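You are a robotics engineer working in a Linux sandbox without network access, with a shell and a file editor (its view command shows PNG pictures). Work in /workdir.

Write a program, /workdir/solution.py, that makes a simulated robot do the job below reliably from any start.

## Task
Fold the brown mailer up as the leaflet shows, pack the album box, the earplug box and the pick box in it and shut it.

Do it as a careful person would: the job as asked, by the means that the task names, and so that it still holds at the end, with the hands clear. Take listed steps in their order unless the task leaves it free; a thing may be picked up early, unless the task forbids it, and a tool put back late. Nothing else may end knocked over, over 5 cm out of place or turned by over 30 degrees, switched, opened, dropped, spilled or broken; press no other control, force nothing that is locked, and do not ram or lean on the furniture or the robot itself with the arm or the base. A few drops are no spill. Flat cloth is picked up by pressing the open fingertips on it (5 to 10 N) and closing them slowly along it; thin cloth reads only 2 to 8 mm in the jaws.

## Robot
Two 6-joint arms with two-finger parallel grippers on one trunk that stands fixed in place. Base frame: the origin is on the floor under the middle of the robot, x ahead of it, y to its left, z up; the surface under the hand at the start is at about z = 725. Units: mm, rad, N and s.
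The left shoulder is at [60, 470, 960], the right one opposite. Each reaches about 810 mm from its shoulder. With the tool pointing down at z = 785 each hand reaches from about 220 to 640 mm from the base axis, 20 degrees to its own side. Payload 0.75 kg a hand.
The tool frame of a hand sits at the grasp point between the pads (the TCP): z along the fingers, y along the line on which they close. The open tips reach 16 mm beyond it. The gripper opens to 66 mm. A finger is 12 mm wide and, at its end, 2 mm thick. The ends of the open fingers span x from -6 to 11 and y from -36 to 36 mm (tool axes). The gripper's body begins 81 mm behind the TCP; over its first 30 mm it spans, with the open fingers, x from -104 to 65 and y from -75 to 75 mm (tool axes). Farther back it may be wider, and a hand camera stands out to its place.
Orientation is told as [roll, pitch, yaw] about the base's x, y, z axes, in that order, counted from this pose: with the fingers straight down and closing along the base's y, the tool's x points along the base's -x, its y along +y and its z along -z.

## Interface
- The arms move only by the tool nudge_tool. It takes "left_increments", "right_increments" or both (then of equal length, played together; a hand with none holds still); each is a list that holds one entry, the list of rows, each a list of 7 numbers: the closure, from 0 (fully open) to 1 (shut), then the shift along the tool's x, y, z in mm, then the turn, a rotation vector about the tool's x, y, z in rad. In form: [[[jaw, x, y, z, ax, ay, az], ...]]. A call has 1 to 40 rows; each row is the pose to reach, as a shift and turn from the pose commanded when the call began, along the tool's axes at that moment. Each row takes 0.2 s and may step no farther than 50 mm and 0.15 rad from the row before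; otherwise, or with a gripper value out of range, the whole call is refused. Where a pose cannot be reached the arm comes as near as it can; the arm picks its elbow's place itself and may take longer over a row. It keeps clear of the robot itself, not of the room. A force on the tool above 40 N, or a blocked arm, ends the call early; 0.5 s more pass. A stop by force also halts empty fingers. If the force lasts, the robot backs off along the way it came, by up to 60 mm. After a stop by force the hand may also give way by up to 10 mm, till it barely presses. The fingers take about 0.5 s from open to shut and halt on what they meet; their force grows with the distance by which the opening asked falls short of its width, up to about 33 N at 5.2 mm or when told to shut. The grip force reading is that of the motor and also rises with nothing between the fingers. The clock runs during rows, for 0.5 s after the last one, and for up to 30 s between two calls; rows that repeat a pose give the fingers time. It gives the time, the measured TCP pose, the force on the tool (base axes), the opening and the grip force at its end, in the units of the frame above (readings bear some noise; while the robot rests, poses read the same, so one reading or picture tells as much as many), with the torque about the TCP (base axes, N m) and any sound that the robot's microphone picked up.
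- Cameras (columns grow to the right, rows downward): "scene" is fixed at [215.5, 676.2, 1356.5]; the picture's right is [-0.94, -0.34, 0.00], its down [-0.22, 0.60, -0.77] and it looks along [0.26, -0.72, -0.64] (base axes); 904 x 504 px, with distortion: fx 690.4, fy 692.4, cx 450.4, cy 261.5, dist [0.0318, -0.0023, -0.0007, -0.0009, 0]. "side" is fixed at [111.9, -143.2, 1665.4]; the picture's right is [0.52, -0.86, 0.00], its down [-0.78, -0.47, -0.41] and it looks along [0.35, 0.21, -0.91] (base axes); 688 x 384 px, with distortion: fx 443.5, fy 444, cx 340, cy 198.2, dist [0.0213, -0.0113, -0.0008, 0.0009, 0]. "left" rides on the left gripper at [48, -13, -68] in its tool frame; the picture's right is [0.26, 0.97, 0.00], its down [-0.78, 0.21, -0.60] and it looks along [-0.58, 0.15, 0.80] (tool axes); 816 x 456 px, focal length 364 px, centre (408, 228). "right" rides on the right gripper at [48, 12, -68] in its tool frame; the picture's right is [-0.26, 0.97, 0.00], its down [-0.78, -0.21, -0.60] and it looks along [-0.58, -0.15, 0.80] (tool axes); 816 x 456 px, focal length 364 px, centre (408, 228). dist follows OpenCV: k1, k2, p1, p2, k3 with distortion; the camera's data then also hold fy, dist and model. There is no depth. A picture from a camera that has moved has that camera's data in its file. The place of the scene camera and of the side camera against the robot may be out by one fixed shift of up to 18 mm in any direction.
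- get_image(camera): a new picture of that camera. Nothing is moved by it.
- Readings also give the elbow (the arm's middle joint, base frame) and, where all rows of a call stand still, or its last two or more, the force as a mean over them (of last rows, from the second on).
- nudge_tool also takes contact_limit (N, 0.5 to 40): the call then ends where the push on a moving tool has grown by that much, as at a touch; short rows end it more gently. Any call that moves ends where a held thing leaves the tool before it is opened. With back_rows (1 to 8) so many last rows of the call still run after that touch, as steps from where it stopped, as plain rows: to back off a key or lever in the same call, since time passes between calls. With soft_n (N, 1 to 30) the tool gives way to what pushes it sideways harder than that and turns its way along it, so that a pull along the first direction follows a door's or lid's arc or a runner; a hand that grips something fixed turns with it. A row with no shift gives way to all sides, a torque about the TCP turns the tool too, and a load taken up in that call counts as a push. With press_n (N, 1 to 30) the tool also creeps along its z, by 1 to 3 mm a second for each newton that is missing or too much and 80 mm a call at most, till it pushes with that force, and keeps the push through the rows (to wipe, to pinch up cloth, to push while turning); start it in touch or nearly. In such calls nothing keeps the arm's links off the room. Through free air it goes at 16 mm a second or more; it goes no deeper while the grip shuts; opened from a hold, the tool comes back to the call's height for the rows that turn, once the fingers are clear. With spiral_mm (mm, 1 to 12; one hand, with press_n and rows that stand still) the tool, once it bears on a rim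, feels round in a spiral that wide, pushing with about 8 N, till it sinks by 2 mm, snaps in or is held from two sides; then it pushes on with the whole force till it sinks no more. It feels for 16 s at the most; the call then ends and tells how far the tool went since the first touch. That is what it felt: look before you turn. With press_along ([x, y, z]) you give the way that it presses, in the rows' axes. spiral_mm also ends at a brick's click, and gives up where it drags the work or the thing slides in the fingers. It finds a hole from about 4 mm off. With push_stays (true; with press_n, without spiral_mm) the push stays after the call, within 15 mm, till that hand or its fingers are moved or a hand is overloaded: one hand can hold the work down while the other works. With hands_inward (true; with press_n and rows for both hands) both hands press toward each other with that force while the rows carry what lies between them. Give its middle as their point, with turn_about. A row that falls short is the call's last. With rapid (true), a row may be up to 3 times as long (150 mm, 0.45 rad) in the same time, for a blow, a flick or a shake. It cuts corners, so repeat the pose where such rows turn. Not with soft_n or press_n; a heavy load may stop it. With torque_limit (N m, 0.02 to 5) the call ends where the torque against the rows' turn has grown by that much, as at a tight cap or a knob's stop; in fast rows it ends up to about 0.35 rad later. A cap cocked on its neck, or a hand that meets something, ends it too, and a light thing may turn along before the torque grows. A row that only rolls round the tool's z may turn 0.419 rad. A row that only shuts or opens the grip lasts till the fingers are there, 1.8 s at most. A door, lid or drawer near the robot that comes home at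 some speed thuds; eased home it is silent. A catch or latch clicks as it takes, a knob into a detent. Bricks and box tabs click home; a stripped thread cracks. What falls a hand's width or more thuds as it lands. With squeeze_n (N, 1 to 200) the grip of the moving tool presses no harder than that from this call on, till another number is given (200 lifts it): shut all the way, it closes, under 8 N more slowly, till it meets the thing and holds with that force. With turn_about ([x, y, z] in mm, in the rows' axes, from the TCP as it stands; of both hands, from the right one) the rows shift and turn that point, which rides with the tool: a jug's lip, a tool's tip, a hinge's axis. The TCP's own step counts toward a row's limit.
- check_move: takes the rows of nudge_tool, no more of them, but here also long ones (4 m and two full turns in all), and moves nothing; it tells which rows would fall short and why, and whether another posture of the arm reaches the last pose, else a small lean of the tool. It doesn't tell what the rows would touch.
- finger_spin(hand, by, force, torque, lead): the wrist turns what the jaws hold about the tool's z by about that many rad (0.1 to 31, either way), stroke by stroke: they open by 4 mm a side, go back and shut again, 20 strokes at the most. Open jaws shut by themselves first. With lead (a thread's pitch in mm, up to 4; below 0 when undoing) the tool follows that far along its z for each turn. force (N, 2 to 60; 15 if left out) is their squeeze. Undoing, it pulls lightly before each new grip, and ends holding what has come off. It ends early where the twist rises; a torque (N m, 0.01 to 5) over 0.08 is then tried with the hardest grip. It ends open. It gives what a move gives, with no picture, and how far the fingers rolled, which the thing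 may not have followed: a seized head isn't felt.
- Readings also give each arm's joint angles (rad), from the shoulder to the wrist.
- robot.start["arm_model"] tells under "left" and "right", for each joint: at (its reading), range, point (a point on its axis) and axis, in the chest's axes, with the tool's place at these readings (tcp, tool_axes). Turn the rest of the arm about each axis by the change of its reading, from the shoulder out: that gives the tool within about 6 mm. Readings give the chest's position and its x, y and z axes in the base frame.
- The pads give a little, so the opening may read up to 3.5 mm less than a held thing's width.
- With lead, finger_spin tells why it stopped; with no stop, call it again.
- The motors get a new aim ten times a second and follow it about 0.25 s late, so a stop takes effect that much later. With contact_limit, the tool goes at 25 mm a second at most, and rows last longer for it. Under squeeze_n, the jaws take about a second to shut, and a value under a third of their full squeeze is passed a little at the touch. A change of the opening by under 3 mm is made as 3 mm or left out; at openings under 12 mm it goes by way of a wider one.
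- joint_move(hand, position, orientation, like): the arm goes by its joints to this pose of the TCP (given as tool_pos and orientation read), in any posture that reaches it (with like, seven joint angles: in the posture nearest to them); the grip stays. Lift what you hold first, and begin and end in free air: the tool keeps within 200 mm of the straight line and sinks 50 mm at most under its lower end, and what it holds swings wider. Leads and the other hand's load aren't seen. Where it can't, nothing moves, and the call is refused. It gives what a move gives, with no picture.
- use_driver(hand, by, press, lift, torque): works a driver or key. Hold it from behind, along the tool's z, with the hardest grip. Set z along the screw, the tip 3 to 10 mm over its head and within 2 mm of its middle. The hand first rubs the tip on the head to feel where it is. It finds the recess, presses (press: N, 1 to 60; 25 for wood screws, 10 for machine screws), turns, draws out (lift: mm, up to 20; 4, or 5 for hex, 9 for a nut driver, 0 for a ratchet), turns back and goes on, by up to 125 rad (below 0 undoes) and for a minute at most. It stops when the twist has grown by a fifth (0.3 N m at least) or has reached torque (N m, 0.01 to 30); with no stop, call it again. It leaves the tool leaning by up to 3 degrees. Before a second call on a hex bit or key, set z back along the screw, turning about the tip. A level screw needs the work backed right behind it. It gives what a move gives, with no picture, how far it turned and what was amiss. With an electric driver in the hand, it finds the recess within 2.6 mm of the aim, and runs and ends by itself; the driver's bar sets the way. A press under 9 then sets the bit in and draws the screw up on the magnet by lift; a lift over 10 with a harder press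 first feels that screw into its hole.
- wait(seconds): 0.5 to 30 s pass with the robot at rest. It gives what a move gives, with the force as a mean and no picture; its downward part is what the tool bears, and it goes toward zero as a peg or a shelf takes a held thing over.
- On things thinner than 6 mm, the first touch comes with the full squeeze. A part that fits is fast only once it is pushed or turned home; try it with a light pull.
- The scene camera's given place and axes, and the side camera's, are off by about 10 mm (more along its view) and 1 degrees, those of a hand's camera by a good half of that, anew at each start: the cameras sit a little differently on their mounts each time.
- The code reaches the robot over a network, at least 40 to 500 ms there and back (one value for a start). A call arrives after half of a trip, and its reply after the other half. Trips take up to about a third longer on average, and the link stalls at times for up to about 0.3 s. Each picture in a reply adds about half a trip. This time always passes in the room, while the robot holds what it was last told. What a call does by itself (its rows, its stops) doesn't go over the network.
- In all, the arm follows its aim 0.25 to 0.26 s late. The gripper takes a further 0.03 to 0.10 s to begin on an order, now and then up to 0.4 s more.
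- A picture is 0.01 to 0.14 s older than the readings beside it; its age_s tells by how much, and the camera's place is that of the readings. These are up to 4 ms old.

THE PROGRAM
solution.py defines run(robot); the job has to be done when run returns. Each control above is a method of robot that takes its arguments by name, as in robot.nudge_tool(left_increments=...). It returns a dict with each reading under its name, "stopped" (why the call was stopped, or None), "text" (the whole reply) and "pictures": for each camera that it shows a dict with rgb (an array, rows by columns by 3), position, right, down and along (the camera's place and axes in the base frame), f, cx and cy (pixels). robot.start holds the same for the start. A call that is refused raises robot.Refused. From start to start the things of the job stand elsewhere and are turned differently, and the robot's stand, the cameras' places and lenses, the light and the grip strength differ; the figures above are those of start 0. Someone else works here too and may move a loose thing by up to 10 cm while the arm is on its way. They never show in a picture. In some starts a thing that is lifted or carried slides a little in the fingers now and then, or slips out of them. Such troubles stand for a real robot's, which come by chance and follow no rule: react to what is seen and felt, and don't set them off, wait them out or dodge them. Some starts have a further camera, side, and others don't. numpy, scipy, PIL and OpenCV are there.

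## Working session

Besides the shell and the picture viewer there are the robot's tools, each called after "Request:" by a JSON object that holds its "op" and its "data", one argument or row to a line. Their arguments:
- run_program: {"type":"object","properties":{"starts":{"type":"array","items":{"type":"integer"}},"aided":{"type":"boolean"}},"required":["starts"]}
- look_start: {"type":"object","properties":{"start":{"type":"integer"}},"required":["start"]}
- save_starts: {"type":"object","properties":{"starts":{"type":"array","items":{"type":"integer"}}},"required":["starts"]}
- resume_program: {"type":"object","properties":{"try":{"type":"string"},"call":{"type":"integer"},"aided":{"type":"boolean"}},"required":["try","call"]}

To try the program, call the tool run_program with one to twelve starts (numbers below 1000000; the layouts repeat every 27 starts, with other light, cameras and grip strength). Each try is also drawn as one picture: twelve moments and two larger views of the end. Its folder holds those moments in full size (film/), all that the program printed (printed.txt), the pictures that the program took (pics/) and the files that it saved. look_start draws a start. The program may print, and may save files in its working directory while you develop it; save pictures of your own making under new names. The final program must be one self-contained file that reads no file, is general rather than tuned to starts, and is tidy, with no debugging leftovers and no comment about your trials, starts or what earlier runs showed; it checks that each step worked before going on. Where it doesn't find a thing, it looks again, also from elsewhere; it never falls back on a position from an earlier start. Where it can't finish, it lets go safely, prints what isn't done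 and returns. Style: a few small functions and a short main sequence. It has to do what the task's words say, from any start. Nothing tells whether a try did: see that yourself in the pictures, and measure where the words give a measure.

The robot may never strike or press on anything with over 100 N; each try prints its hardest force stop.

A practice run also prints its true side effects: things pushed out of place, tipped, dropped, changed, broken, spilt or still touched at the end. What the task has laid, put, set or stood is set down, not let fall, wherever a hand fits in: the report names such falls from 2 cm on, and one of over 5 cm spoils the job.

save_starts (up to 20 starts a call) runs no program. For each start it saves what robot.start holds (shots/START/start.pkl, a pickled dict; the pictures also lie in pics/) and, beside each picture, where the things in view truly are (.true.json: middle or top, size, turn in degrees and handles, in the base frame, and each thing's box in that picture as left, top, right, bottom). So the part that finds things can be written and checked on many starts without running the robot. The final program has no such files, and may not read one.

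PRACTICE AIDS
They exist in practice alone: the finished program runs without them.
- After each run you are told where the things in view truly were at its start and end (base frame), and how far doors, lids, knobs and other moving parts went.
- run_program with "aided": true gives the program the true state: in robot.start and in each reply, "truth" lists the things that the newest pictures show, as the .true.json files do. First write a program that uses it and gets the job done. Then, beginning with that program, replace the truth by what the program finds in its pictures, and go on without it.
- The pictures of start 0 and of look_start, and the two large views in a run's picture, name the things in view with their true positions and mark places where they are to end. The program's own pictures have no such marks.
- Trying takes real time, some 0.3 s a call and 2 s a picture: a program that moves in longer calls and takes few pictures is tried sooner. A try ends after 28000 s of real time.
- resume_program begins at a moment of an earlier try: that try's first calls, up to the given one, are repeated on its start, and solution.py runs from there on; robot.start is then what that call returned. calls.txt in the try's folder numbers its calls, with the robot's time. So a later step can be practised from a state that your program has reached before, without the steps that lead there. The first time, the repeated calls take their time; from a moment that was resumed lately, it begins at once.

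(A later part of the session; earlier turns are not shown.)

View /workdir/pics/m_scene0.png

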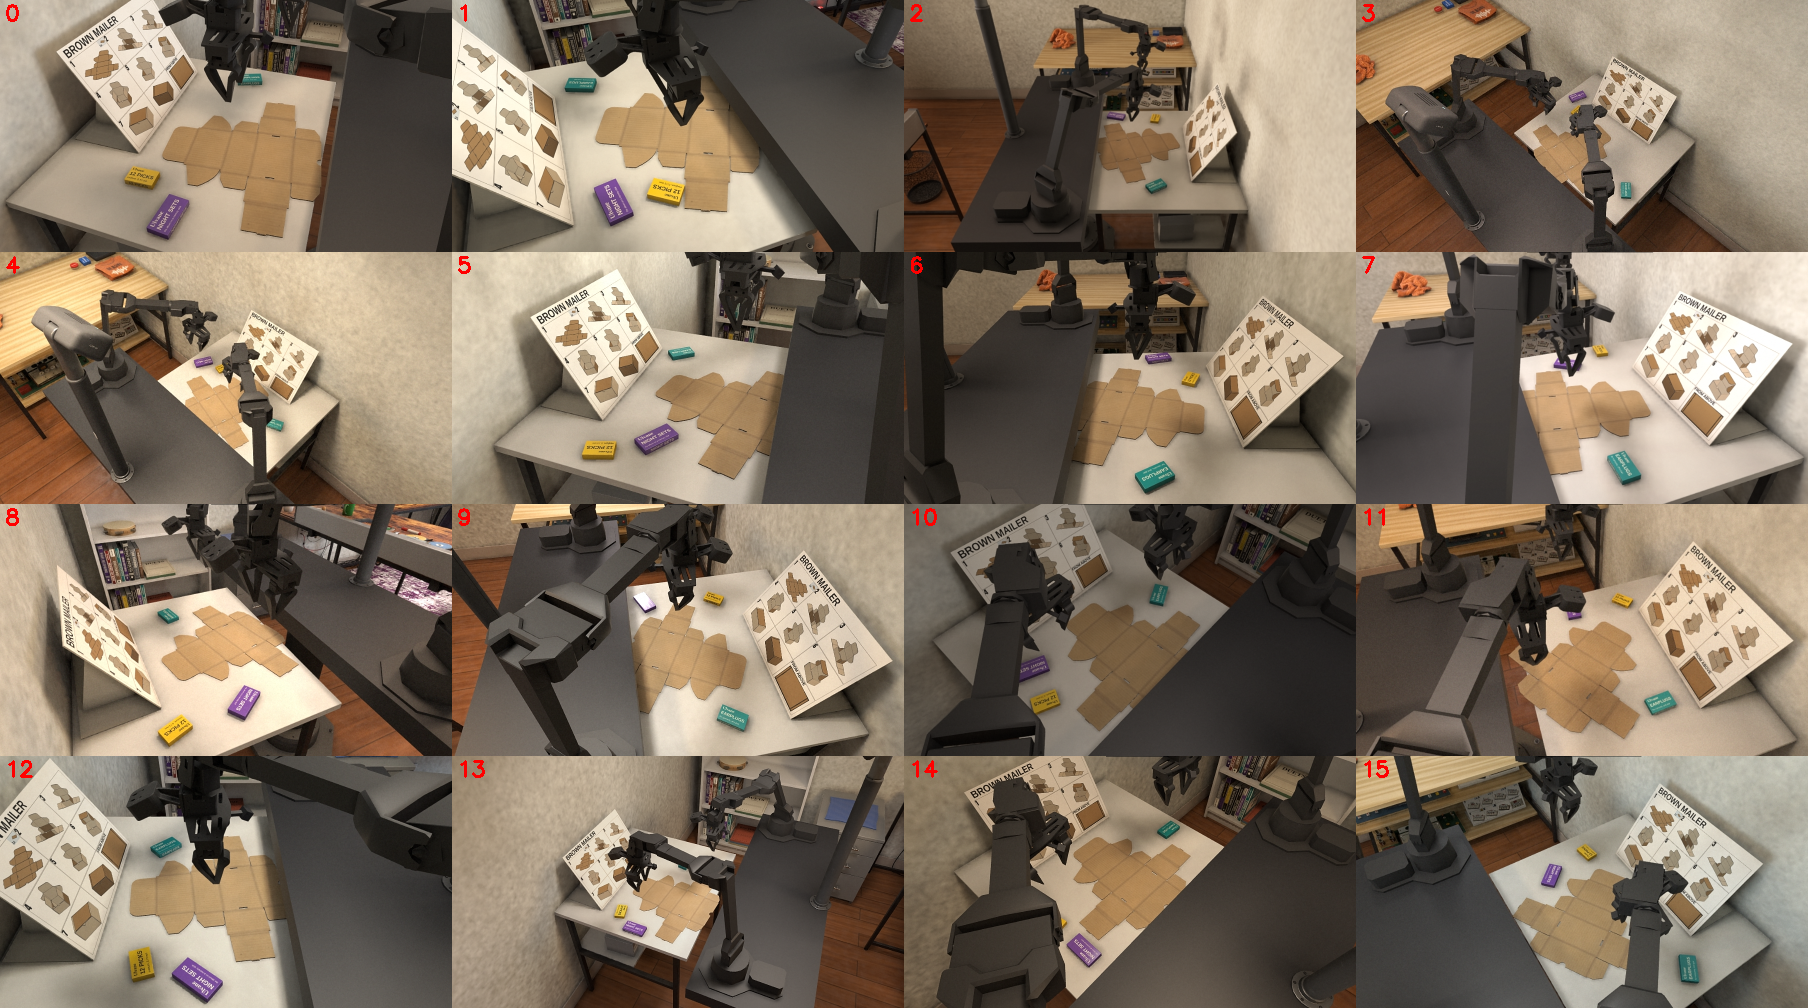

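View /workdir/pics/m_scene1.png

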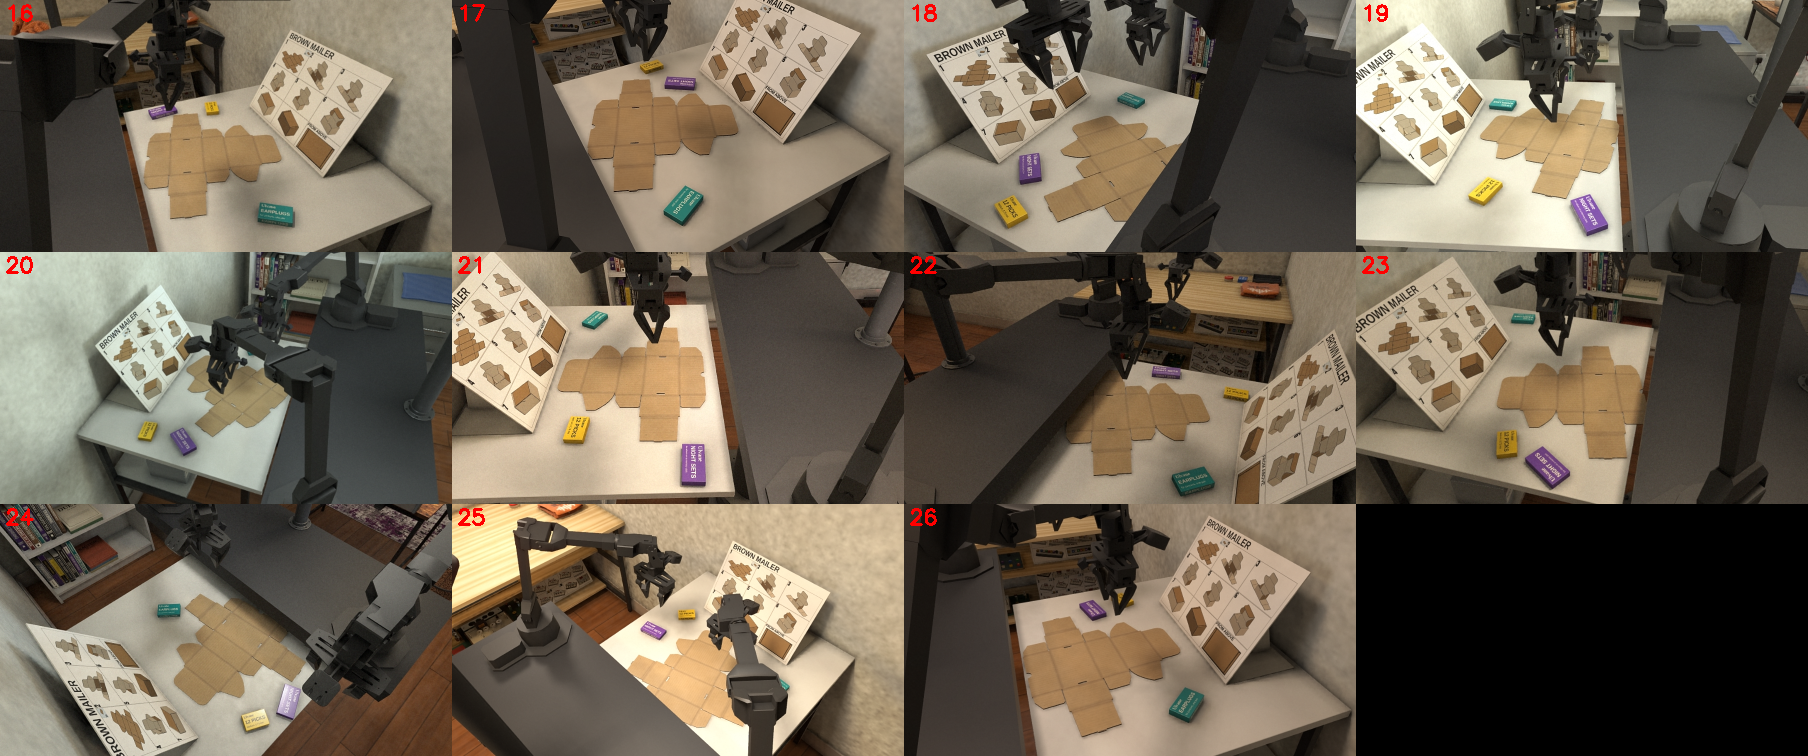

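View /workdir/pics/m_side0.png

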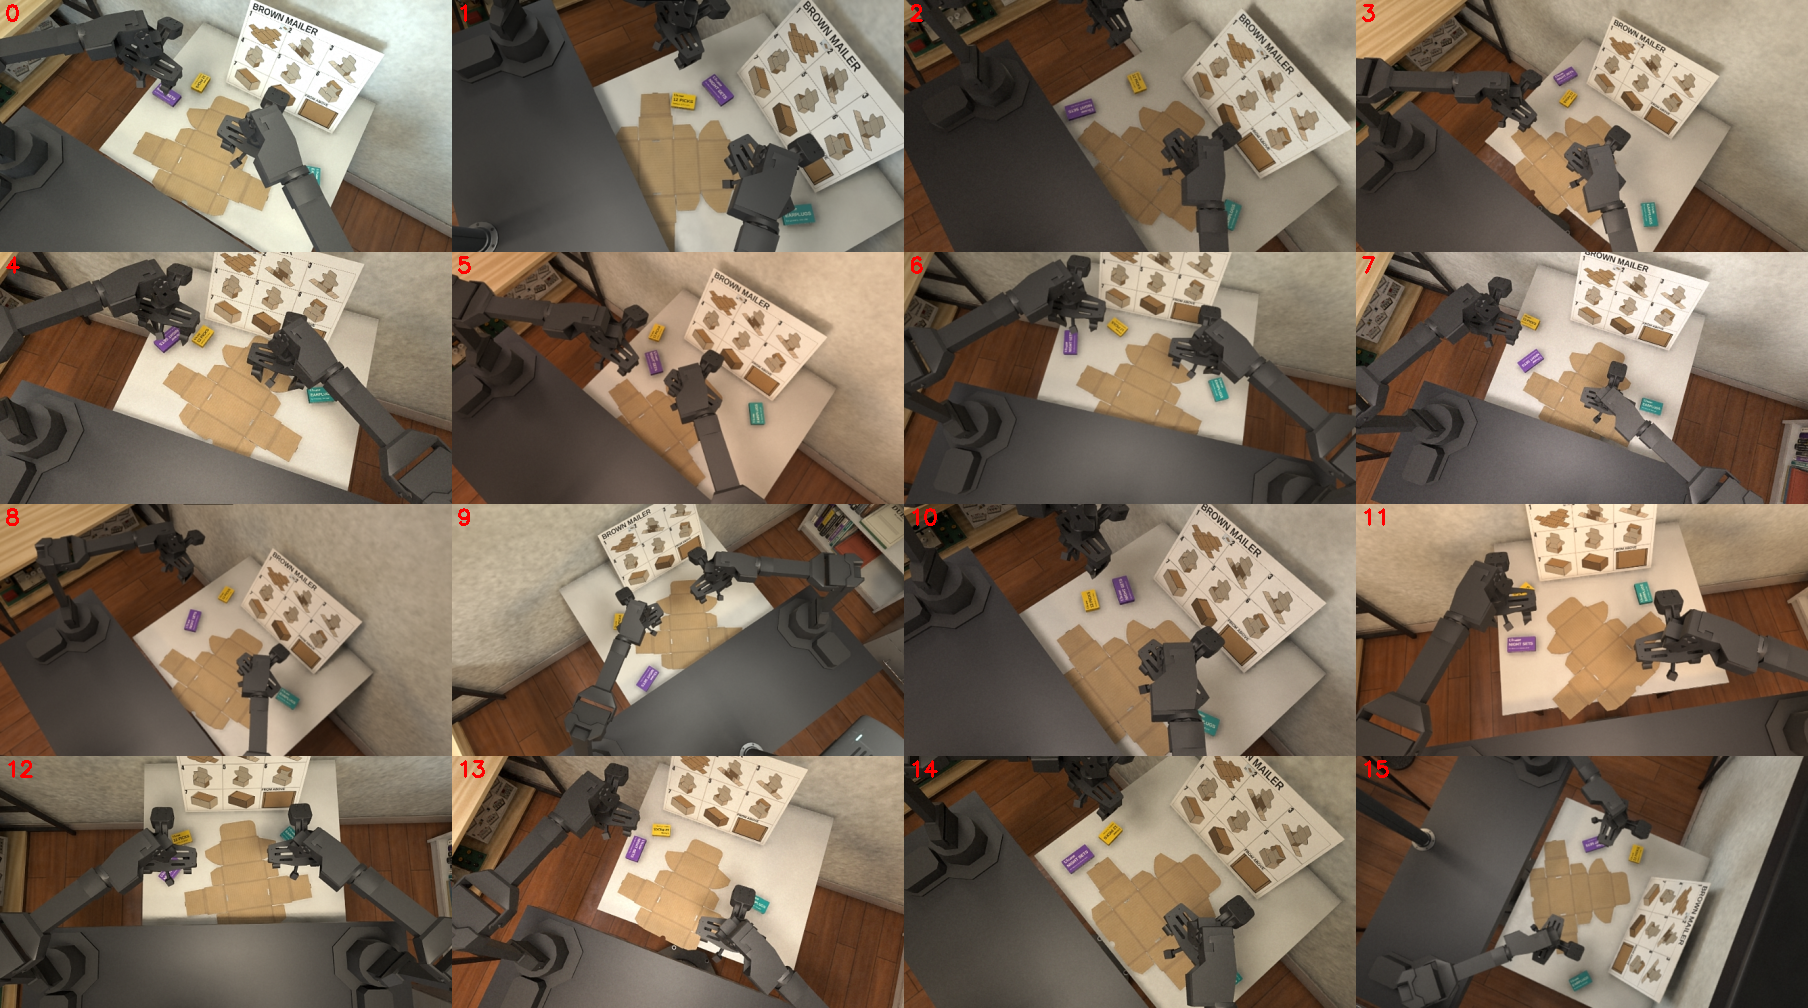

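```bash
cd /workdir; python3 - <<'E'
import json,numpy as np
A={}
for s in range(27):
  T={}
  for c in ['scene','side','left','right']:
    for t in json.load(open(f'/workdir/shots/{s}/pics/000_{c}.true.json'))['things']: T[t['name']]=t
  m=T['brown mailer']; c=np.array(m['centre']); 
  # yaw from pivots
  a=np.radians(m['yaw']+90)
  R=np.array([[np.cos(a),np.sin(a),0],[-np.sin(a),np.cos(a),0],[0,0,1]])
  for n,t in T.items():
    if 'mailer' in n:
      for k in ['centre','pivot','top','handles']:
        if k in t: A.setdefault((n,k),[]).append(R@(np.array(t[k]).ravel()[:3]-c))
      if 'axis' in t: A.setdefault((n,'axis'),[]).append(R@np.array(t['axis'])); A.setdefault((n,'so'),[]).append(t['shut_open'])
for k in sorted(A): print(k,np.round(np.mean(A[k],0),1),np.round(np.std(A[k],0),1))
E
python3 - <<'E'
import pickle,cv2
d=pickle.load(open('/workdir/shots/11/start.pkl','rb'))
im=d['pictures']['scene']['rgb'][:,:,::-1]
d=pickle.load(open('/workdir/shots/21/start.pkl','rb'))
im=d['pictures']['scene']['rgb'][:,:,::-1]
cv2.imwrite('/workdir/pics/a.png',cv2.resize(im,None,fx=2,fy=2,interpolation=cv2.INTER_CUBIC))
E
```

```text
('brown mailer', 'centre') [0. 0. 0.] [0. 0. 0.]
('brown mailer back wall', 'axis') [-0. -1.  0.] [0. 0. 0.]
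('brown mailer back wall', 'centre') [84.7 -0.   0. ] [0.4 0.6 0. ]
('brown mailer back wall', 'pivot') [48.9  0.   0. ] [0.4 0.5 0. ]
('brown mailer back wall', 'so') [90.  0.] [0. 0.]
('brown mailer front wall', 'axis') [0. 1. 0.] [0. 0. 0.]
('brown mailer front wall', 'centre') [-84.1   0.2   0. ] [0.4 0.4 0. ]
('brown mailer front wall', 'pivot') [-48.9   0.2   0. ] [0.3 0.4 0. ]
('brown mailer front wall', 'so') [90.  0.] [0. 0.]
('brown mailer inside', 'top') [4.1 0.  2. ] [0.3 0.4 0. ]
('brown mailer left back ear', 'axis') [ 1. -0.  0.] [0. 0. 0.]
('brown mailer left back ear', 'centre') [ 83.  101.5   0. ] [0.6 0.7 0. ]
('brown mailer left back ear', 'handles') [ 79.3 116.8   0. ] [0.6 0.5 0. ]
('brown mailer left back ear', 'pivot') [85.3 80.   0. ] [0.5 0.6 0. ]
('brown mailer left back ear', 'so') [90.  0.] [0. 0.]
('brown mailer left front ear', 'axis') [ 1. -0.  0.] [0. 0. 0.]
('brown mailer left front ear', 'centre') [-82.9 101.6   0. ] [0.6 0.3 0. ]
('brown mailer left front ear', 'handles') [-79.  117.1   0. ] [0.5 0.5 0. ]
('brown mailer left front ear', 'pivot') [-85.  80.   0.] [0.5 0.6 0. ]
('brown mailer left front ear', 'so') [90.  0.] [0. 0.]
('brown mailer left inner wall', 'axis') [ 1. -0.  0.] [0. 0. 0.]
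('brown mailer left inner wall', 'centre') [  0.2 195.9   0. ] [1.  0.4 0. ]
('brown mailer left inner wall', 'handles') [  0.4 223.2   0. ] [1.1 0.4 0. ]
('brown mailer left inner wall', 'pivot') [  0.2 161.1   0. ] [0.8 0.4 0. ]
('brown mailer left inner wall', 'so') [90.  0.] [0. 0.]
('brown mailer left lid wing', 'axis') [ 1. -0.  0.] [0. 0. 0.]
('brown mailer left lid wing', 'centre') [166.4  97.8   0. ] [0.6 1.  0. ]
('brown mailer left lid wing', 'handles') [174.7 125.9   0. ] [0.4 1.2 0. ]
('brown mailer left lid wing', 'pivot') [166.   71.9   0. ] [0.6 0.9 0. ]
('brown mailer left lid wing', 'so') [90.  0.] [0. 0.]
('brown mailer left outer wall', 'axis') [ 1. -0.  0.] [0. 0. 0.]
('brown mailer left outer wall', 'centre') [  0.  118.9   0. ] [0.7 0.3 0. ]
('brown mailer left outer wall', 'pivot') [-0.1 83.3  0. ] [0.5 0.4 0. ]
('brown mailer left outer wall', 'so') [90.  0.] [0. 0.]
('brown mailer left wall top', 'axis') [ 1. -0.  0.] [0. 0. 0.]
('brown mailer left wall top', 'centre') [  0.2 157.9   0. ] [0.8 0.4 0. ]
('brown mailer left wall top', 'pivot') [  0.2 154.4   0. ] [0.7 0.4 0. ]
('brown mailer left wall top', 'so') [90.  0.] [0. 0.]
('brown mailer lid', 'axis') [ 0. -1.  0.] [0. 0. 0.]
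('brown mailer lid', 'centre') [1.674e+02 1.000e-01 0.000e+00] [0.4 0.9 0. ]
('brown mailer lid', 'pivot') [120.   0.   0.] [0.3 0.8 0. ]
('brown mailer lid', 'so') [90.  0.] [0. 0.]
('brown mailer right back ear', 'axis') [-1.  0.  0.] [0. 0. 0.]
('brown mailer right back ear', 'centre') [  82.9 -101.6    0. ] [0.6 0.6 0. ]
('brown mailer right back ear', 'handles') [  79.3 -116.8    0. ] [0.7 0.7 0. ]
('brown mailer right back ear', 'pivot') [ 85.2 -79.8   0. ] [0.5 0.6 0. ]
('brown mailer right back ear', 'so') [90.  0.] [0. 0.]
('brown mailer right front ear', 'axis') [-1.  0.  0.] [0. 0. 0.]
('brown mailer right front ear', 'centre') [ -83.  -101.3    0. ] [0.7 0.6 0. ]
('brown mailer right front ear', 'handles') [ -79.2 -116.8    0. ] [0.6 0.5 0. ]
('brown mailer right front ear', 'pivot') [-85.3 -79.8   0. ] [0.5 0.5 0. ]
('brown mailer right front ear', 'so') [90.  0.] [0. 0.]
('brown mailer right inner wall', 'axis') [-1.  0.  0.] [0. 0. 0.]
('brown mailer right inner wall', 'centre') [   0.  -195.7    0. ] [1.  0.3 0. ]
('brown mailer right inner wall', 'handles') [  -0.  -223.1    0. ] [1.1 0.3 0. ]
('brown mailer right inner wall', 'pivot') [  -0. -161.    0.] [0.9 0.4 0. ]
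('brown mailer right inner wall', 'so') [90.  0.] [0. 0.]
('brown mailer right lid wing', 'axis') [-1.  0.  0.] [0. 0. 0.]
('brown mailer right lid wing', 'centre') [166.4 -97.9   0. ] [0.5 1.  0. ]
('brown mailer right lid wing', 'handles') [ 174.8 -125.9    0. ] [0.7 0.9 0. ]
('brown mailer right lid wing', 'pivot') [165.9 -71.8   0. ] [0.4 1.  0. ]
('brown mailer right lid wing', 'so') [90.  0.] [0. 0.]
('brown mailer right outer wall', 'axis') [-1.  0.  0.] [0. 0. 0.]
('brown mailer right outer wall', 'centre') [ 1.00e-01 -1.19e+02  0.00e+00] [0.7 0.3 0. ]
('brown mailer right outer wall', 'pivot') [ -0.  -83.2   0. ] [0.5 0.3 0. ]
('brown mailer right outer wall', 'so') [90.  0.] [0. 0.]
('brown mailer right wall top', 'axis') [-1.  0.  0.] [0. 0. 0.]
('brown mailer right wall top', 'centre') [ 1.000e-01 -1.579e+02  0.000e+00] [0.7 0.5 0. ]
('brown mailer right wall top', 'pivot') [   0.  -154.3    0. ] [0.7 0.3 0. ]
('brown mailer right wall top', 'so') [90.  0.] [0. 0.]
('brown mailer tuck flap', 'axis') [-0. -1.  0.] [0. 0. 0.]
('brown mailer tuck flap', 'centre') [246.5  -0.5   0. ] [0.3 1.  0. ]
('brown mailer tuck flap', 'handles') [270.6  -0.5   0. ] [0.3 1.1 0. ]
('brown mailer tuck flap', 'pivot') [ 2.144e+02 -2.000e-01  0.000e+00] [0.2 1.  0. ]
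('brown mailer tuck flap', 'so') [90.  0.] [0. 0.]
```

View /workdir/pics/a.png

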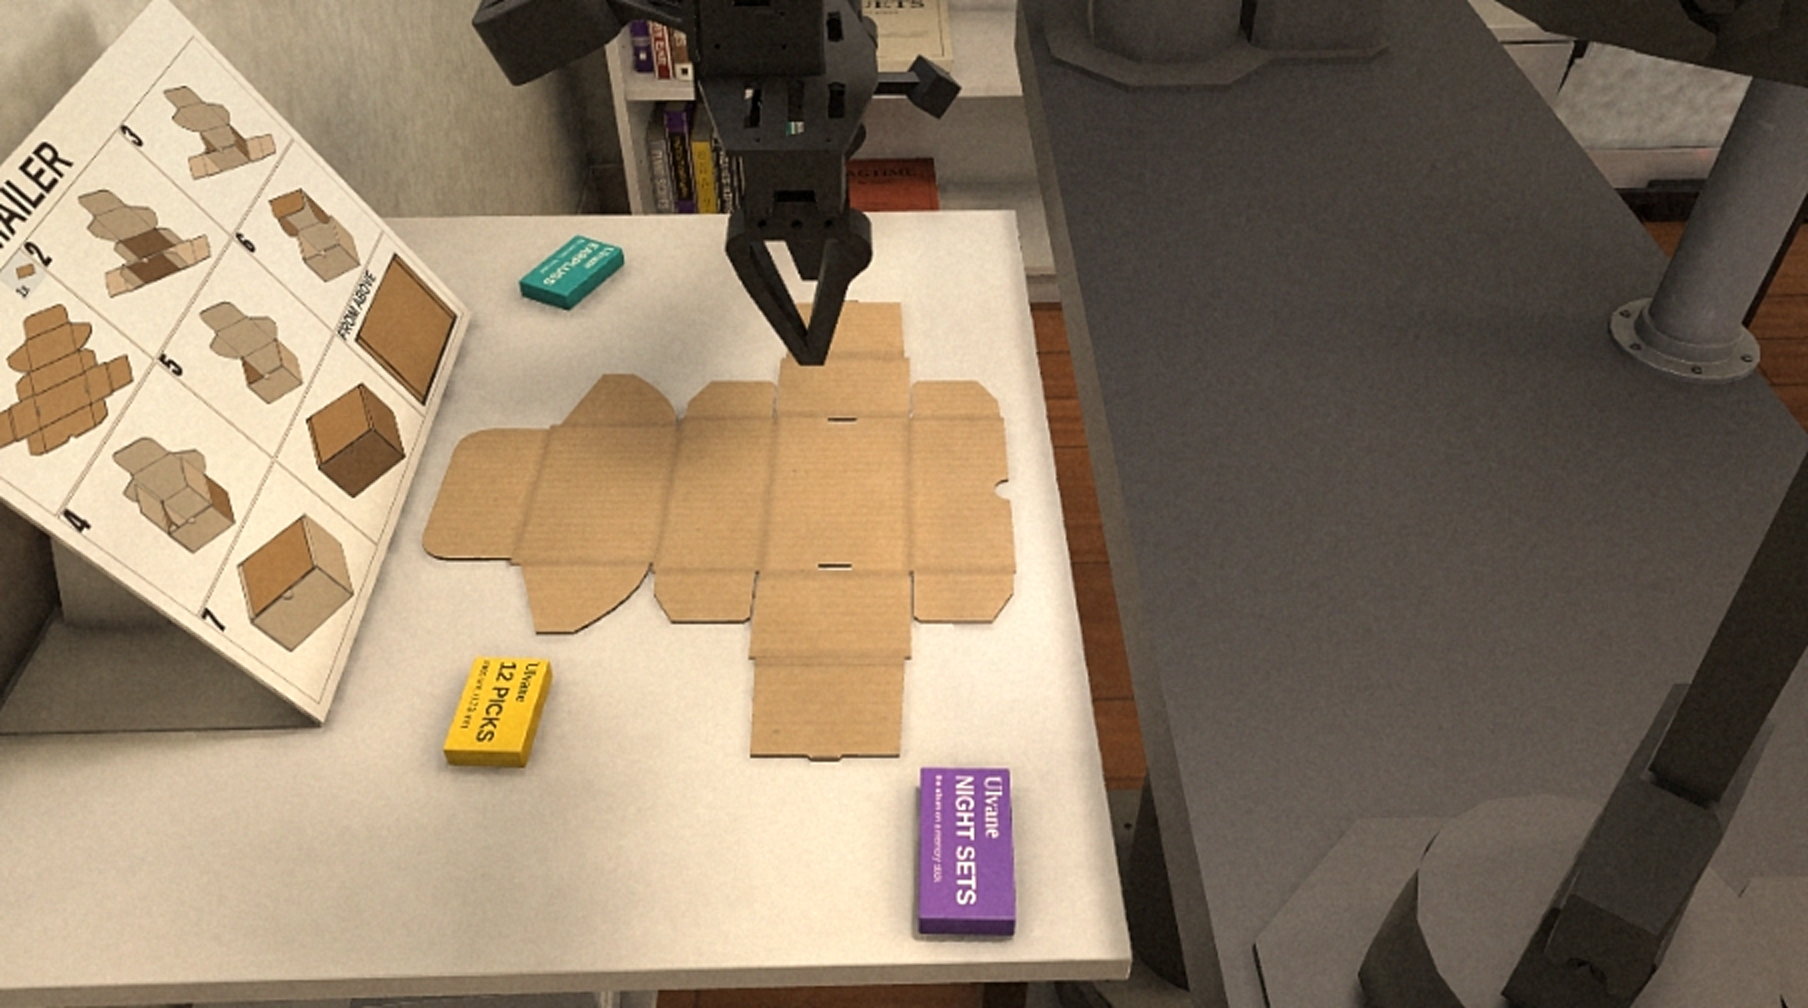

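```bash
cd /workdir; cat > solution.py <<'E'
import numpy as np, cv2
from scipy.spatial.transform import Rotation as Rot
R0=np.diag([-1.,1.,-1.])
def ori2R(o): return Rot.from_euler('xyz',o).as_matrix()@R0
def R2ori(R): return Rot.from_matrix(R@R0.T).as_euler('xyz')
def run(robot):
    print([a for a in dir(robot) if not a.startswith('_')])
    st=robot.start
    cmd={h:(np.array(st[h+'_tool_pos']),ori2R(st[h+'_orientation'])) for h in ('left','right')}
    def move(h,p,o,jaw=0,**k):
        p0,Ra=cmd[h]; R=ori2R(o); p=np.array(p,float)
        d=Ra.T@(p-p0); w=Rot.from_matrix(Ra.T@R).as_rotvec()
        n=int(max(np.linalg.norm(d)/30,np.linalg.norm(w)/0.12))+1
        rows=[[jaw,*(d*(i+1)/n),*(w*(i+1)/n)] for i in range(n)]
        rows=[[float(x) for x in r] for r in rows]
        r=robot.nudge_tool(**{h+'_increments':[rows]},**k)
        cmd[h]=(p,R)
        print('---',h,p,o); print(r['text']); print(list(r.keys()), list(r.get('pictures',{})))
        return r
    move('left',[420,230,1000],[0,0,0])
    move('left',[420,230,1000],[0,-0.3,0])
    move('right',[450,60,950],[0,-0.3,0],jaw=0)
    r=robot.get_image(camera='right'); print(r['text'],list(r.keys()))
    move('right',[520,60,930],[0,-0.4,0],jaw=0)
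    r=robot.get_image(camera='right')
    move('right',[520,60,930],[0,-0.4,0],jaw=1)
    r=robot.get_image(camera='right')
    move('right',[300,0,950],[0,0.6,0],jaw=1)
    r=robot.get_image(camera='right')
    r=robot.get_image(camera='scene')
    r=robot.check_move(right_increments=[[[0,0,0,900,0,0,0]]]); print(r)
E
```

```text
(no output)
```

Request:
{"op": "run_program", "data": {
  "starts": [0],
  "aided": true
}}

```text
start 0: the program ran to its end; ended at 10 s after 12 calls; force stops 0; side effects: none; picture: runs/003_start0/film.png
truly, at the start (base frame, mm): brown mailer middle [312.0, 42.0, 726.0], turned -83.0 degrees; album box middle [481.0, 295.0, 733.0], turned -93.0 degrees; brown mailer inside top [316.0, 42.0, 728.0], turned -83.0 degrees; earplug box middle [467.0, -282.0, 733.0], turned -159.0 degrees; pick box middle [587.0, 217.0, 733.0], turned -177.0 degrees; brown mailer left back ear middle [382.0, 152.0, 726.0], turned to 0.0 degrees (shut 90.0, open 0.0); brown mailer right outer wall middle [327.0, -77.0, 726.0], turned to -0.0 degrees (shut 90.0, open 0.0); brown mailer right wall top middle [332.0, -115.0, 726.0], turned to -0.0 degrees (shut 90.0, open 0.0); brown mailer left wall top middle [293.0, 198.0, 726.0], turned to -0.0 degrees (shut 90.0, open 0.0); brown mailer right inner wall middle [336.0, -153.0, 726.0], turned to -0.0 degrees (shut 90.0, open 0.0); brown mailer left outer wall middle [298.0, 160.0, 726.0], turned to -0.0 degrees (shut 90.0, open 0.0); brown mailer left inner wall middle [288.0, 236.0, 726.0], turned to -0.0 degrees (shut 90.0, open 0.0); brown mailer left lid wing middle [465.0, 159.0, 726.0], turned to 0.0 degrees (shut 90.0, open 0.0); brown mailer right front ear middle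 [242.0, -69.0, 726.0], turned to -0.0 degrees (shut 90.0, open 0.0); brown mailer right back ear middle [407.0, -49.0, 726.0], turned to 0.0 degrees (shut 90.0, open 0.0); brown mailer back wall middle [396.0, 52.0, 726.0], turned to -0.0 degrees (shut 90.0, open 0.0)
truly, at the end (base frame, mm): brown mailer middle [312.0, 42.0, 726.0], turned -83.0 degrees; album box middle [481.0, 295.0, 733.0], turned -93.0 degrees; brown mailer inside top [316.0, 42.0, 728.0], turned -83.0 degrees; earplug box middle [467.0, -282.0, 733.0], turned -159.0 degrees; pick box middle [587.0, 217.0, 733.0], turned -177.0 degrees; brown mailer left lid wing middle [465.0, 159.0, 726.0], turned to 0.0 degrees (shut 90.0, open 0.0); brown mailer left back ear middle [382.0, 152.0, 726.0], turned to 0.0 degrees (shut 90.0, open 0.0); brown mailer right front ear middle [242.0, -69.0, 726.0], turned to -0.0 degrees (shut 90.0, open 0.0); brown mailer left inner wall middle [288.0, 236.0, 726.0], turned to -0.0 degrees (shut 90.0, open 0.0); brown mailer left wall top middle [293.0, 198.0, 726.0], turned to -0.0 degrees (shut 90.0, open 0.0); brown mailer front wall middle [229.0, 31.0, 726.0], turned to 0.0 degrees (shut 90.0, open 0.0); brown mailer left outer wall middle [298.0, 160.0, 726.0], turned to -0.0 degrees (shut 90.0, open 0.0); brown mailer right outer wall middle [327.0, -77.0, 726.0], turned to -0.0 degrees (shut 90.0, open 0.0); brown mailer lid middle [478.0, 62.0, 726.0], turned to -0.0 degrees (shut 90.0, open 0.0); brown mailer right wall top middle [332.0, -115.0, 726.0], turned to -0.0 degrees (shut 90.0, open 0.0); brown mailer back wall middle [396.0, 52.0, 726.0], turned to -0.0 degrees (shut 90.0, open 0.0)
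truly, parts that move: brown mailer left back ear turns from 90 (shut) to 0 (open) degrees: 0 at the start, 0 to 0 on the way, 0 at the end; brown mailer right outer wall turns from 90 (shut) to 0 (open) degrees: -0 at the start, -0 to -0 on the way, -0 at the end; brown mailer right wall top turns from 90 (shut) to 0 (open) degrees: -0 at the start, -0 to -0 on the way, -0 at the end; brown mailer left wall top turns from 90 (shut) to 0 (open) degrees: -0 at the start, -0 to -0 on the way, -0 at the end; brown mailer right inner wall turns from 90 (shut) to 0 (open) degrees: -0 at the start, -0 to -0 on the way, -0 at the end; brown mailer left outer wall turns from 90 (shut) to 0 (open) degrees: -0 at the start, -0 to -0 on the way, -0 at the end; brown mailer left inner wall turns from 90 (shut) to 0 (open) degrees: -0 at the start, -0 to -0 on the way, -0 at the end; brown mailer left lid wing turns from 90 (shut) to 0 (open) degrees: 0 at the start, 0 to 0 on the way, 0 at the end
 box', 'centre': [467.0, -282.0, 733.0], 'size': [80.0, 48.0, 16.0], 'yaw': -159.0, 'tilt': 0, 'foot_top_z': [725.0, 741.0]}, {'name': 'pick box', 'centre': [587.0, 217.0, 733.0], 'size': [70.0, 45.0, 16.0], 'yaw': -177.0, 'tilt': 0, 'foot_top_z': [725.0, 741.0]}, {'name': 'brown mailer left lid wing', 'centre': [465.0, 159.0, 726.0], 'handles': [[470.0, 188.0, 726.0]], 'moves': 'turns', 'axis': [0.99, 0.12, 0.0], 'pivot': [468.0, 133.0, 726.0], 'now': 0.0, 'shut_open': [90.0, 0.0]}, {'name': 'brown mailer left back ear', 'centre': [382.0, 152.0, 726.0], 'handles': [[377.0, 167.0, 726.0]], 'moves': 'turns', 'axis': [0.99, 0.12, 0.0], 'pivot': [387.0, 131.0, 726.0], 'now': 0.0, 'shut_open': [90.0, 0.0]}, {'name': 'brown mailer right front ear', 'centre': [242.0, -69.0, 726.0], 'handles': [[248.0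, -84.0, 726.0]], 'moves': 'turns', 'axis': [-0.99, -0.12, 0.0], 'pivot': [237.0, -48.0, 726.0], 'now': -0.0, 'shut_open': [90.0, 0.0]}, {'name': 'brown mailer left inner wall', 'centre': [288.0, 236.0, 726.0], 'handles': [[285.0, 263.0, 726.0]], 'moves': 'turns', 'axis': [0.99, 0.12, 0.0], 'pivot': [292.0, 201.0, 726.0], 'now': -0.0, 'shut_open': [90.0, 0.0]}, {'name': 'brown mailer left wall top', 'centre': [293.0, 198.0, 726.0], 'moves': 'turns', 'axis': [0.99, 0.12, 0.0], 'pivot': [293.0, 195.0, 726.0], 'now': -0.0, 'shut_open': [90.0, 0.0]}, {'name': 'brown mailer front wall', 'centre': [229.0, 31.0, 726.0], 'moves': 'turns', 'axis': [-0.12, 0.99, 0.0], 'pivot': [264.0, 36.0, 726.0], 'now': 0.0, 'shut_open': [90.0, 0.0]}, {'name': 'brown mailer left outer wall', 'centre': [298.0, 160.0, 726.0], 'moves': 'turns', 'axis': [0.99, 0.12, 0.0], 'pivot': [302.0, 124.0, 726.0], 'now': -0.0, 'shut_open': [90.0, 0.0]}, {'name': 'brown mailer right outer wall', 'centre': [327.0, -77.0, 726.0], 'moves': 'turns', 'axis': [-0.99, -0.12, 0.0], 'pivot': [322.0, -41.0, 726.0], 'now': -0.0, 'shut_open': [90.0, 0.0]}, {'name': 'brown mailer right wall top', 'centre': [332.0, -115.0, 726.0], 'moves': 'turns', 'axis': [-0.99, -0.12, 0.0], 'pivot': [331.0, -112.0, 726.0], 'now': -0.0, 'shut_open': [90.0, 0.0]}, {'name': 'brown mailer lid', 'centre': [478.0, 62.0, 726.0], 'moves': 'turns', 'axis': [0.12, -0.99, 0.0], 'pivot': [431.0, 56.0, 726.0], 'now': -0.0, 'shut_open': [90.0, 0.0]}, {'name': 'brown mailer back wall', 'centre': [396.0, 52.0, 726.0], 'moves': 'turns', 'axis': [0.12, -0.99, 0.0], 'pivot': [361.0, 48.0, 726.0], 'now': -0.0, 'shut_open': [90.0, 0.0]}], 'pictures': {}}
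```

```bash
cd /workdir; ls -R runs | head -50; cut -c1-300 runs/003_start0/printed.txt | head -150; cat runs/003_start0/calls.txt | cut -c1-200
```

```text
runs:
003_start0

runs/003_start0:
calls.txt
film
film.png
pics
printed.txt
solution.py

runs/003_start0/film:
00_0s.png
01_0s.png
02_5s.png
03_5s.png
04_5s.png
05_5s.png
06_10s.png
07_10s.png
08_10s.png
09_10s.png
10_10s.png
11_10s.png

runs/003_start0/pics:
000_left.json
000_left.png
000_right.json
000_right.png
000_scene.json
000_scene.png
000_side.json
000_side.png
004_right.json
004_right.png
007_right.json
007_right.png
009_right.json
009_right.png
011_right.json
011_right.png
012_scene.json
012_scene.png
['Refused', 'start']
--- left [ 420.  230. 1000.] [0, 0, 0]
time: 1.2
left_tool_pos: [419.5, 230.3, 1004.9]
left_orientation: [-0.007, -0.005, 0.0]
left_contact_force: [1.8, -0.4, 2.8]
left_ft_torque: [0.08, 0.02, 0.04]
left_gripper_width: 66.0
left_finger_force: 0.0
left_joint angles: [0.586, 0.251, 0.0, 1.424, 0.003, 1.459, 0.585]
left_elbow: [169.9, 397.0, 1236.0]
right_tool_pos: [336.0, -104.6, 1029.4]
right_orientation: [-0.016, 0.014, 0.004]
right_contact_force: [-1.8, -2.3, -1.2]
right_ft_torque: [0.01, -0.08, -0.03]
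right_gripper_width: 66.0
right_finger_force: 0.0
right_joint angles: [0.923, 0.365, 0.0, 1.173, 0.002, 1.627, 0.918]
right_elbow: [158.0, -339.9, 1218.9]
left joints allow a turn about the tool's z of: [3.491, -2.443]
chest position: [-0.1, 0.0, 959.9]
chest axes: [[1.0, 0.0, 0.0], [0.0, 1.0, 0.0], [0.0, 0.0, 1.0]]
['stopped', 'text', 'time', 'left_tool_pos', 'left_orientation', 'left_contact_force', 'left_ft_torque', 'left_gripper_width', 'left_finger_force', 'left_joint angles', 'left_elbow', 'right_tool_pos', 'right_orientation', 'right_contact_force', 'right_ft_torque', 'right_gripper_width', 'right_finger
--- left [ 420.  230. 1000.] [0, -0.3, 0]
time: 2.5
left_tool_pos: [421.0, 230.0, 996.8]
left_orientation: [0.002, -0.285, 0.0]
left_contact_force: [5.5, -4.4, 1.1]
left_ft_torque: [0.04, 0.1, -0.04]
left_gripper_width: 66.0
left_finger_force: 0.2
left_joint angles: [0.668, 0.119, 0.0, 1.662, -0.194, 1.145, 0.728]
left_elbow: [134.0, 410.9, 1251.0]
right_tool_pos: [336.1, -104.5, 1029.5]
right_orientation: [-0.016, 0.014, 0.004]
right_contact_force: [-1.6, -0.8, -0.8]
right_ft_torque: [0.0, -0.07, -0.04]
right_gripper_width: 66.0
right_finger_force: 0.1
right_joint angles: [0.923, 0.365, 0.0, 1.173, 0.003, 1.627, 0.918]
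right_elbow: [158.0, -339.9, 1218.9]
left joints allow a turn about the tool's z of: [3.665, -2.269]
chest position: [-0.1, 0.0, 959.9]
chest axes: [[1.0, 0.0, 0.0], [0.0, 1.0, 0.0], [0.0, 0.0, 1.0]]
['stopped', 'text', 'time', 'left_tool_pos', 'left_orientation', 'left_contact_force', 'left_ft_torque', 'left_gripper_width', 'left_finger_force', 'left_joint angles', 'left_elbow', 'right_tool_pos', 'right_orientation', 'right_contact_force', 'right_ft_torque', 'right_gripper_width', 'right_finger
--- right [450.  60. 950.] [0, -0.3, 0]
time: 4.3
left_tool_pos: [420.8, 230.7, 996.6]
left_orientation: [0.006, -0.288, -0.001]
left_contact_force: [5.7, -3.8, 1.0]
left_ft_torque: [0.03, 0.07, -0.03]
left_gripper_width: 66.0
left_finger_force: 0.1
left_joint angles: [0.668, 0.117, 0.0, 1.665, -0.197, 1.143, 0.73]
left_elbow: [133.9, 412.1, 1251.0]
right_tool_pos: [409.1, -1.2, 974.4]
right_orientation: [-0.021, -0.176, 0.002]
right_contact_force: [1.2, -0.9, -0.7]
right_ft_torque: [-0.07, 0.13, 0.06]
right_gripper_width: 66.0
right_finger_force: 0.1
right_joint angles: [0.984, 1.002, 0.0, 0.23, -0.162, 1.826, 0.935]
right_elbow: [218.0, -233.0, 1071.0]
right hand out of reach, approached as far as the arm can: row 6 (row 6: the arm is stretched; short by 25.0 mm and 0.035 rad)
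right joints allow a turn about the tool's z of: [2.094, -4.014]
chest position: [-0.1, 0.0, 959.9]
chest axes: [[1.0, 0.0, 0.0], [0.0, 1.0, 0.0], [0.0, 0.0, 1.0]]
['stopped', 'text', 'time', 'left_tool_pos', 'left_orientation', 'left_contact_force', 'left_ft_torque', 'left_gripper_width', 'left_finger_force', 'left_joint angles', 'left_elbow', 'right_tool_pos', 'right_orientation', 'right_contact_force', 'right_ft_torque', 'right_gripper_width', 'right_finger
taken ['stopped', 'text', 'taken', 'truth', 'pictures']
--- right [520.  60. 930.] [0, -0.4, 0]
time: 5.4
left_tool_pos: [420.7, 230.7, 996.6]
left_orientation: [0.006, -0.288, -0.001]
left_contact_force: [6.0, -3.1, 0.0]
left_ft_torque: [0.04, 0.06, -0.04]
left_gripper_width: 66.0
left_finger_force: 0.1
left_joint angles: [0.668, 0.117, 0.0, 1.665, -0.197, 1.141, 0.73]
left_elbow: [133.9, 412.1, 1251.0]
right_tool_pos: [415.8, 0.8, 971.4]
right_orientation: [-0.011, -0.195, 0.009]
right_contact_force: [-2.4, -2.1, 1.3]
right_ft_torque: [0.05, 0.08, -0.05]
right_gripper_width: 66.0
right_finger_force: 0.1
right_joint angles: [0.979, 1.005, 0.0, 0.236, -0.169, 1.794, 0.925]
right_elbow: [219.0, -232.9, 1070.0]
right hand out of reach, approached as far as the arm can: row 1 (row 1: the arm is stretched; short by 11.0 mm and 0.017 rad)
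right joints allow a turn about the tool's z of: [2.094, -3.84]
chest position: [-0.1, 0.0, 959.9]
chest axes: [[1.0, 0.0, 0.0], [0.0, 1.0, 0.0], [0.0, 0.0, 1.0]]
['stopped', 'text', 'time', 'left_tool_pos', 'left_orientation', 'left_contact_force', 'left_ft_torque', 'left_gripper_width', 'left_finger_force', 'left_joint angles', 'left_elbow', 'right_tool_pos', 'right_orientation', 'right_contact_force', 'right_ft_torque', 'right_gripper_width', 'right_finger
--- right [520.  60. 930.] [0, -0.4, 0]
time: 6.8
left_tool_pos: [420.6, 230.8, 996.6]
left_orientation: [0.006, -0.288, -0.001]
left_contact_force: [5.6, -4.1, 0.4]
left_mean force: [5.28, -3.08, 0.92]
left_ft_torque: [0.03, 0.09, -0.05]
left_gripper_width: 66.0
left_finger_force: 0.1
left_joint angles: [0.668, 0.117, 0.0, 1.665, -0.197, 1.141, 0.73]
left_elbow: [133.9, 412.1, 1251.0]
right_tool_pos: [417.6, 1.3, 959.6]
right_orientation: [-0.025, -0.19, 0.014]
right_contact_force: [1.8, 3.1, -3.2]
right_mean force: [1.29, 2.19, -1.45]
right_ft_torque: [-0.05, 0.01, 0.05]
right_gripper_width: 0.0
right_finger_force: 25.2
right_joint angles: [0.979, 1.028, 0.0, 0.232, -0.175, 1.789, 0.922]
right_elbow: [220.2, -231.1, 1064.0]
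right joints allow a turn about the tool's z of: [2.094, -3.84]
chest position: [-0.1, 0.0, 959.9]
chest axes: [[1.0, 0.0, 0.0], [0.0, 1.0, 0.0], [0.0, 0.0, 1.0]]
['stopped', 'text', 'time', 'left_tool_pos', 'left_orientation', 'left_contact_force', 'left_mean force', 'left_ft_torque', 'left_gripper_width', 'left_finger_force', 'left_joint angles', 'left_elbow', 'right_tool_pos', 'right_orientation', 'right_contact_force', 'right_mean force', 'right_ft_torque
--- right [300.   0. 950.] [0, 0.6, 0]
time: 9.5
left_tool_pos: [420.3, 230.8, 996.6]
left_orientation: [0.006, -0.288, -0.001]
left_contact_force: [4.1, -2.6, 0.5]
left_ft_torque: [0.07, 0.06, -0.04]
left_gripper_width: 66.0
left_finger_force: 0.1
left_joint angles: [0.668, 0.117, 0.0, 1.667, -0.197, 1.141, 0.73]
left_elbow: [133.9, 412.1, 1251.0]
right_tool_pos: [211.0, -59.5, 1026.5]
right_orientation: [-0.026, 0.791, -0.012]
right_contact_force: [3.4, 4.7, 0.0]
right_ft_torque: [0.09, -0.09, 0.02]
right_gripper_width: 0.0
right_finger_force: 25.2
right_joint angles: [0.955, 0.552, 0.0, 1.077, 0.667, 1.965, 1.073]
right_elbow: [180.0, -300.0, 1184.1]
right joints allow a turn about the tool's z of: [1.92, -4.014]
chest position: [-0.1, 0.0, 959.9]
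chest axes: [[1.0, 0.0, 0.0], [0.0, 1.0, 0.0], [0.0, 0.0, 1.0]]
['stopped', 'text', 'time', 'left_tool_pos', 'left_orientation', 'left_contact_force', 'left_ft_torque', 'left_gripper_width', 'left_finger_force', 'left_joint angles', 'left_elbow', 'right_tool_pos', 'right_orientation', 'right_contact_force', 'right_ft_torque', 'right_gripper_width', 'right_finger
{'stopped': None, 'text': "right hand would fall short: row 1 (row 1: the arm would meet the robot's body; short by 630.0 mm and 0.0 rad; no clear posture reaches the last pose from here)", 'right hand would fall short': "row 1 (row 1: the arm would meet the robot's body; short by 630.0 mm and 0.0 r
1 1.2 s nudge_tool
2 2.5 s nudge_tool
3 4.3 s nudge_tool
4 4.5 s get_image
5 5.4 s nudge_tool
6 5.5 s get_image
7 6.8 s nudge_tool
8 7.0 s get_image
9 9.5 s nudge_tool
10 9.6 s get_image
11 9.8 s get_image
12 10.0 s check_move
```

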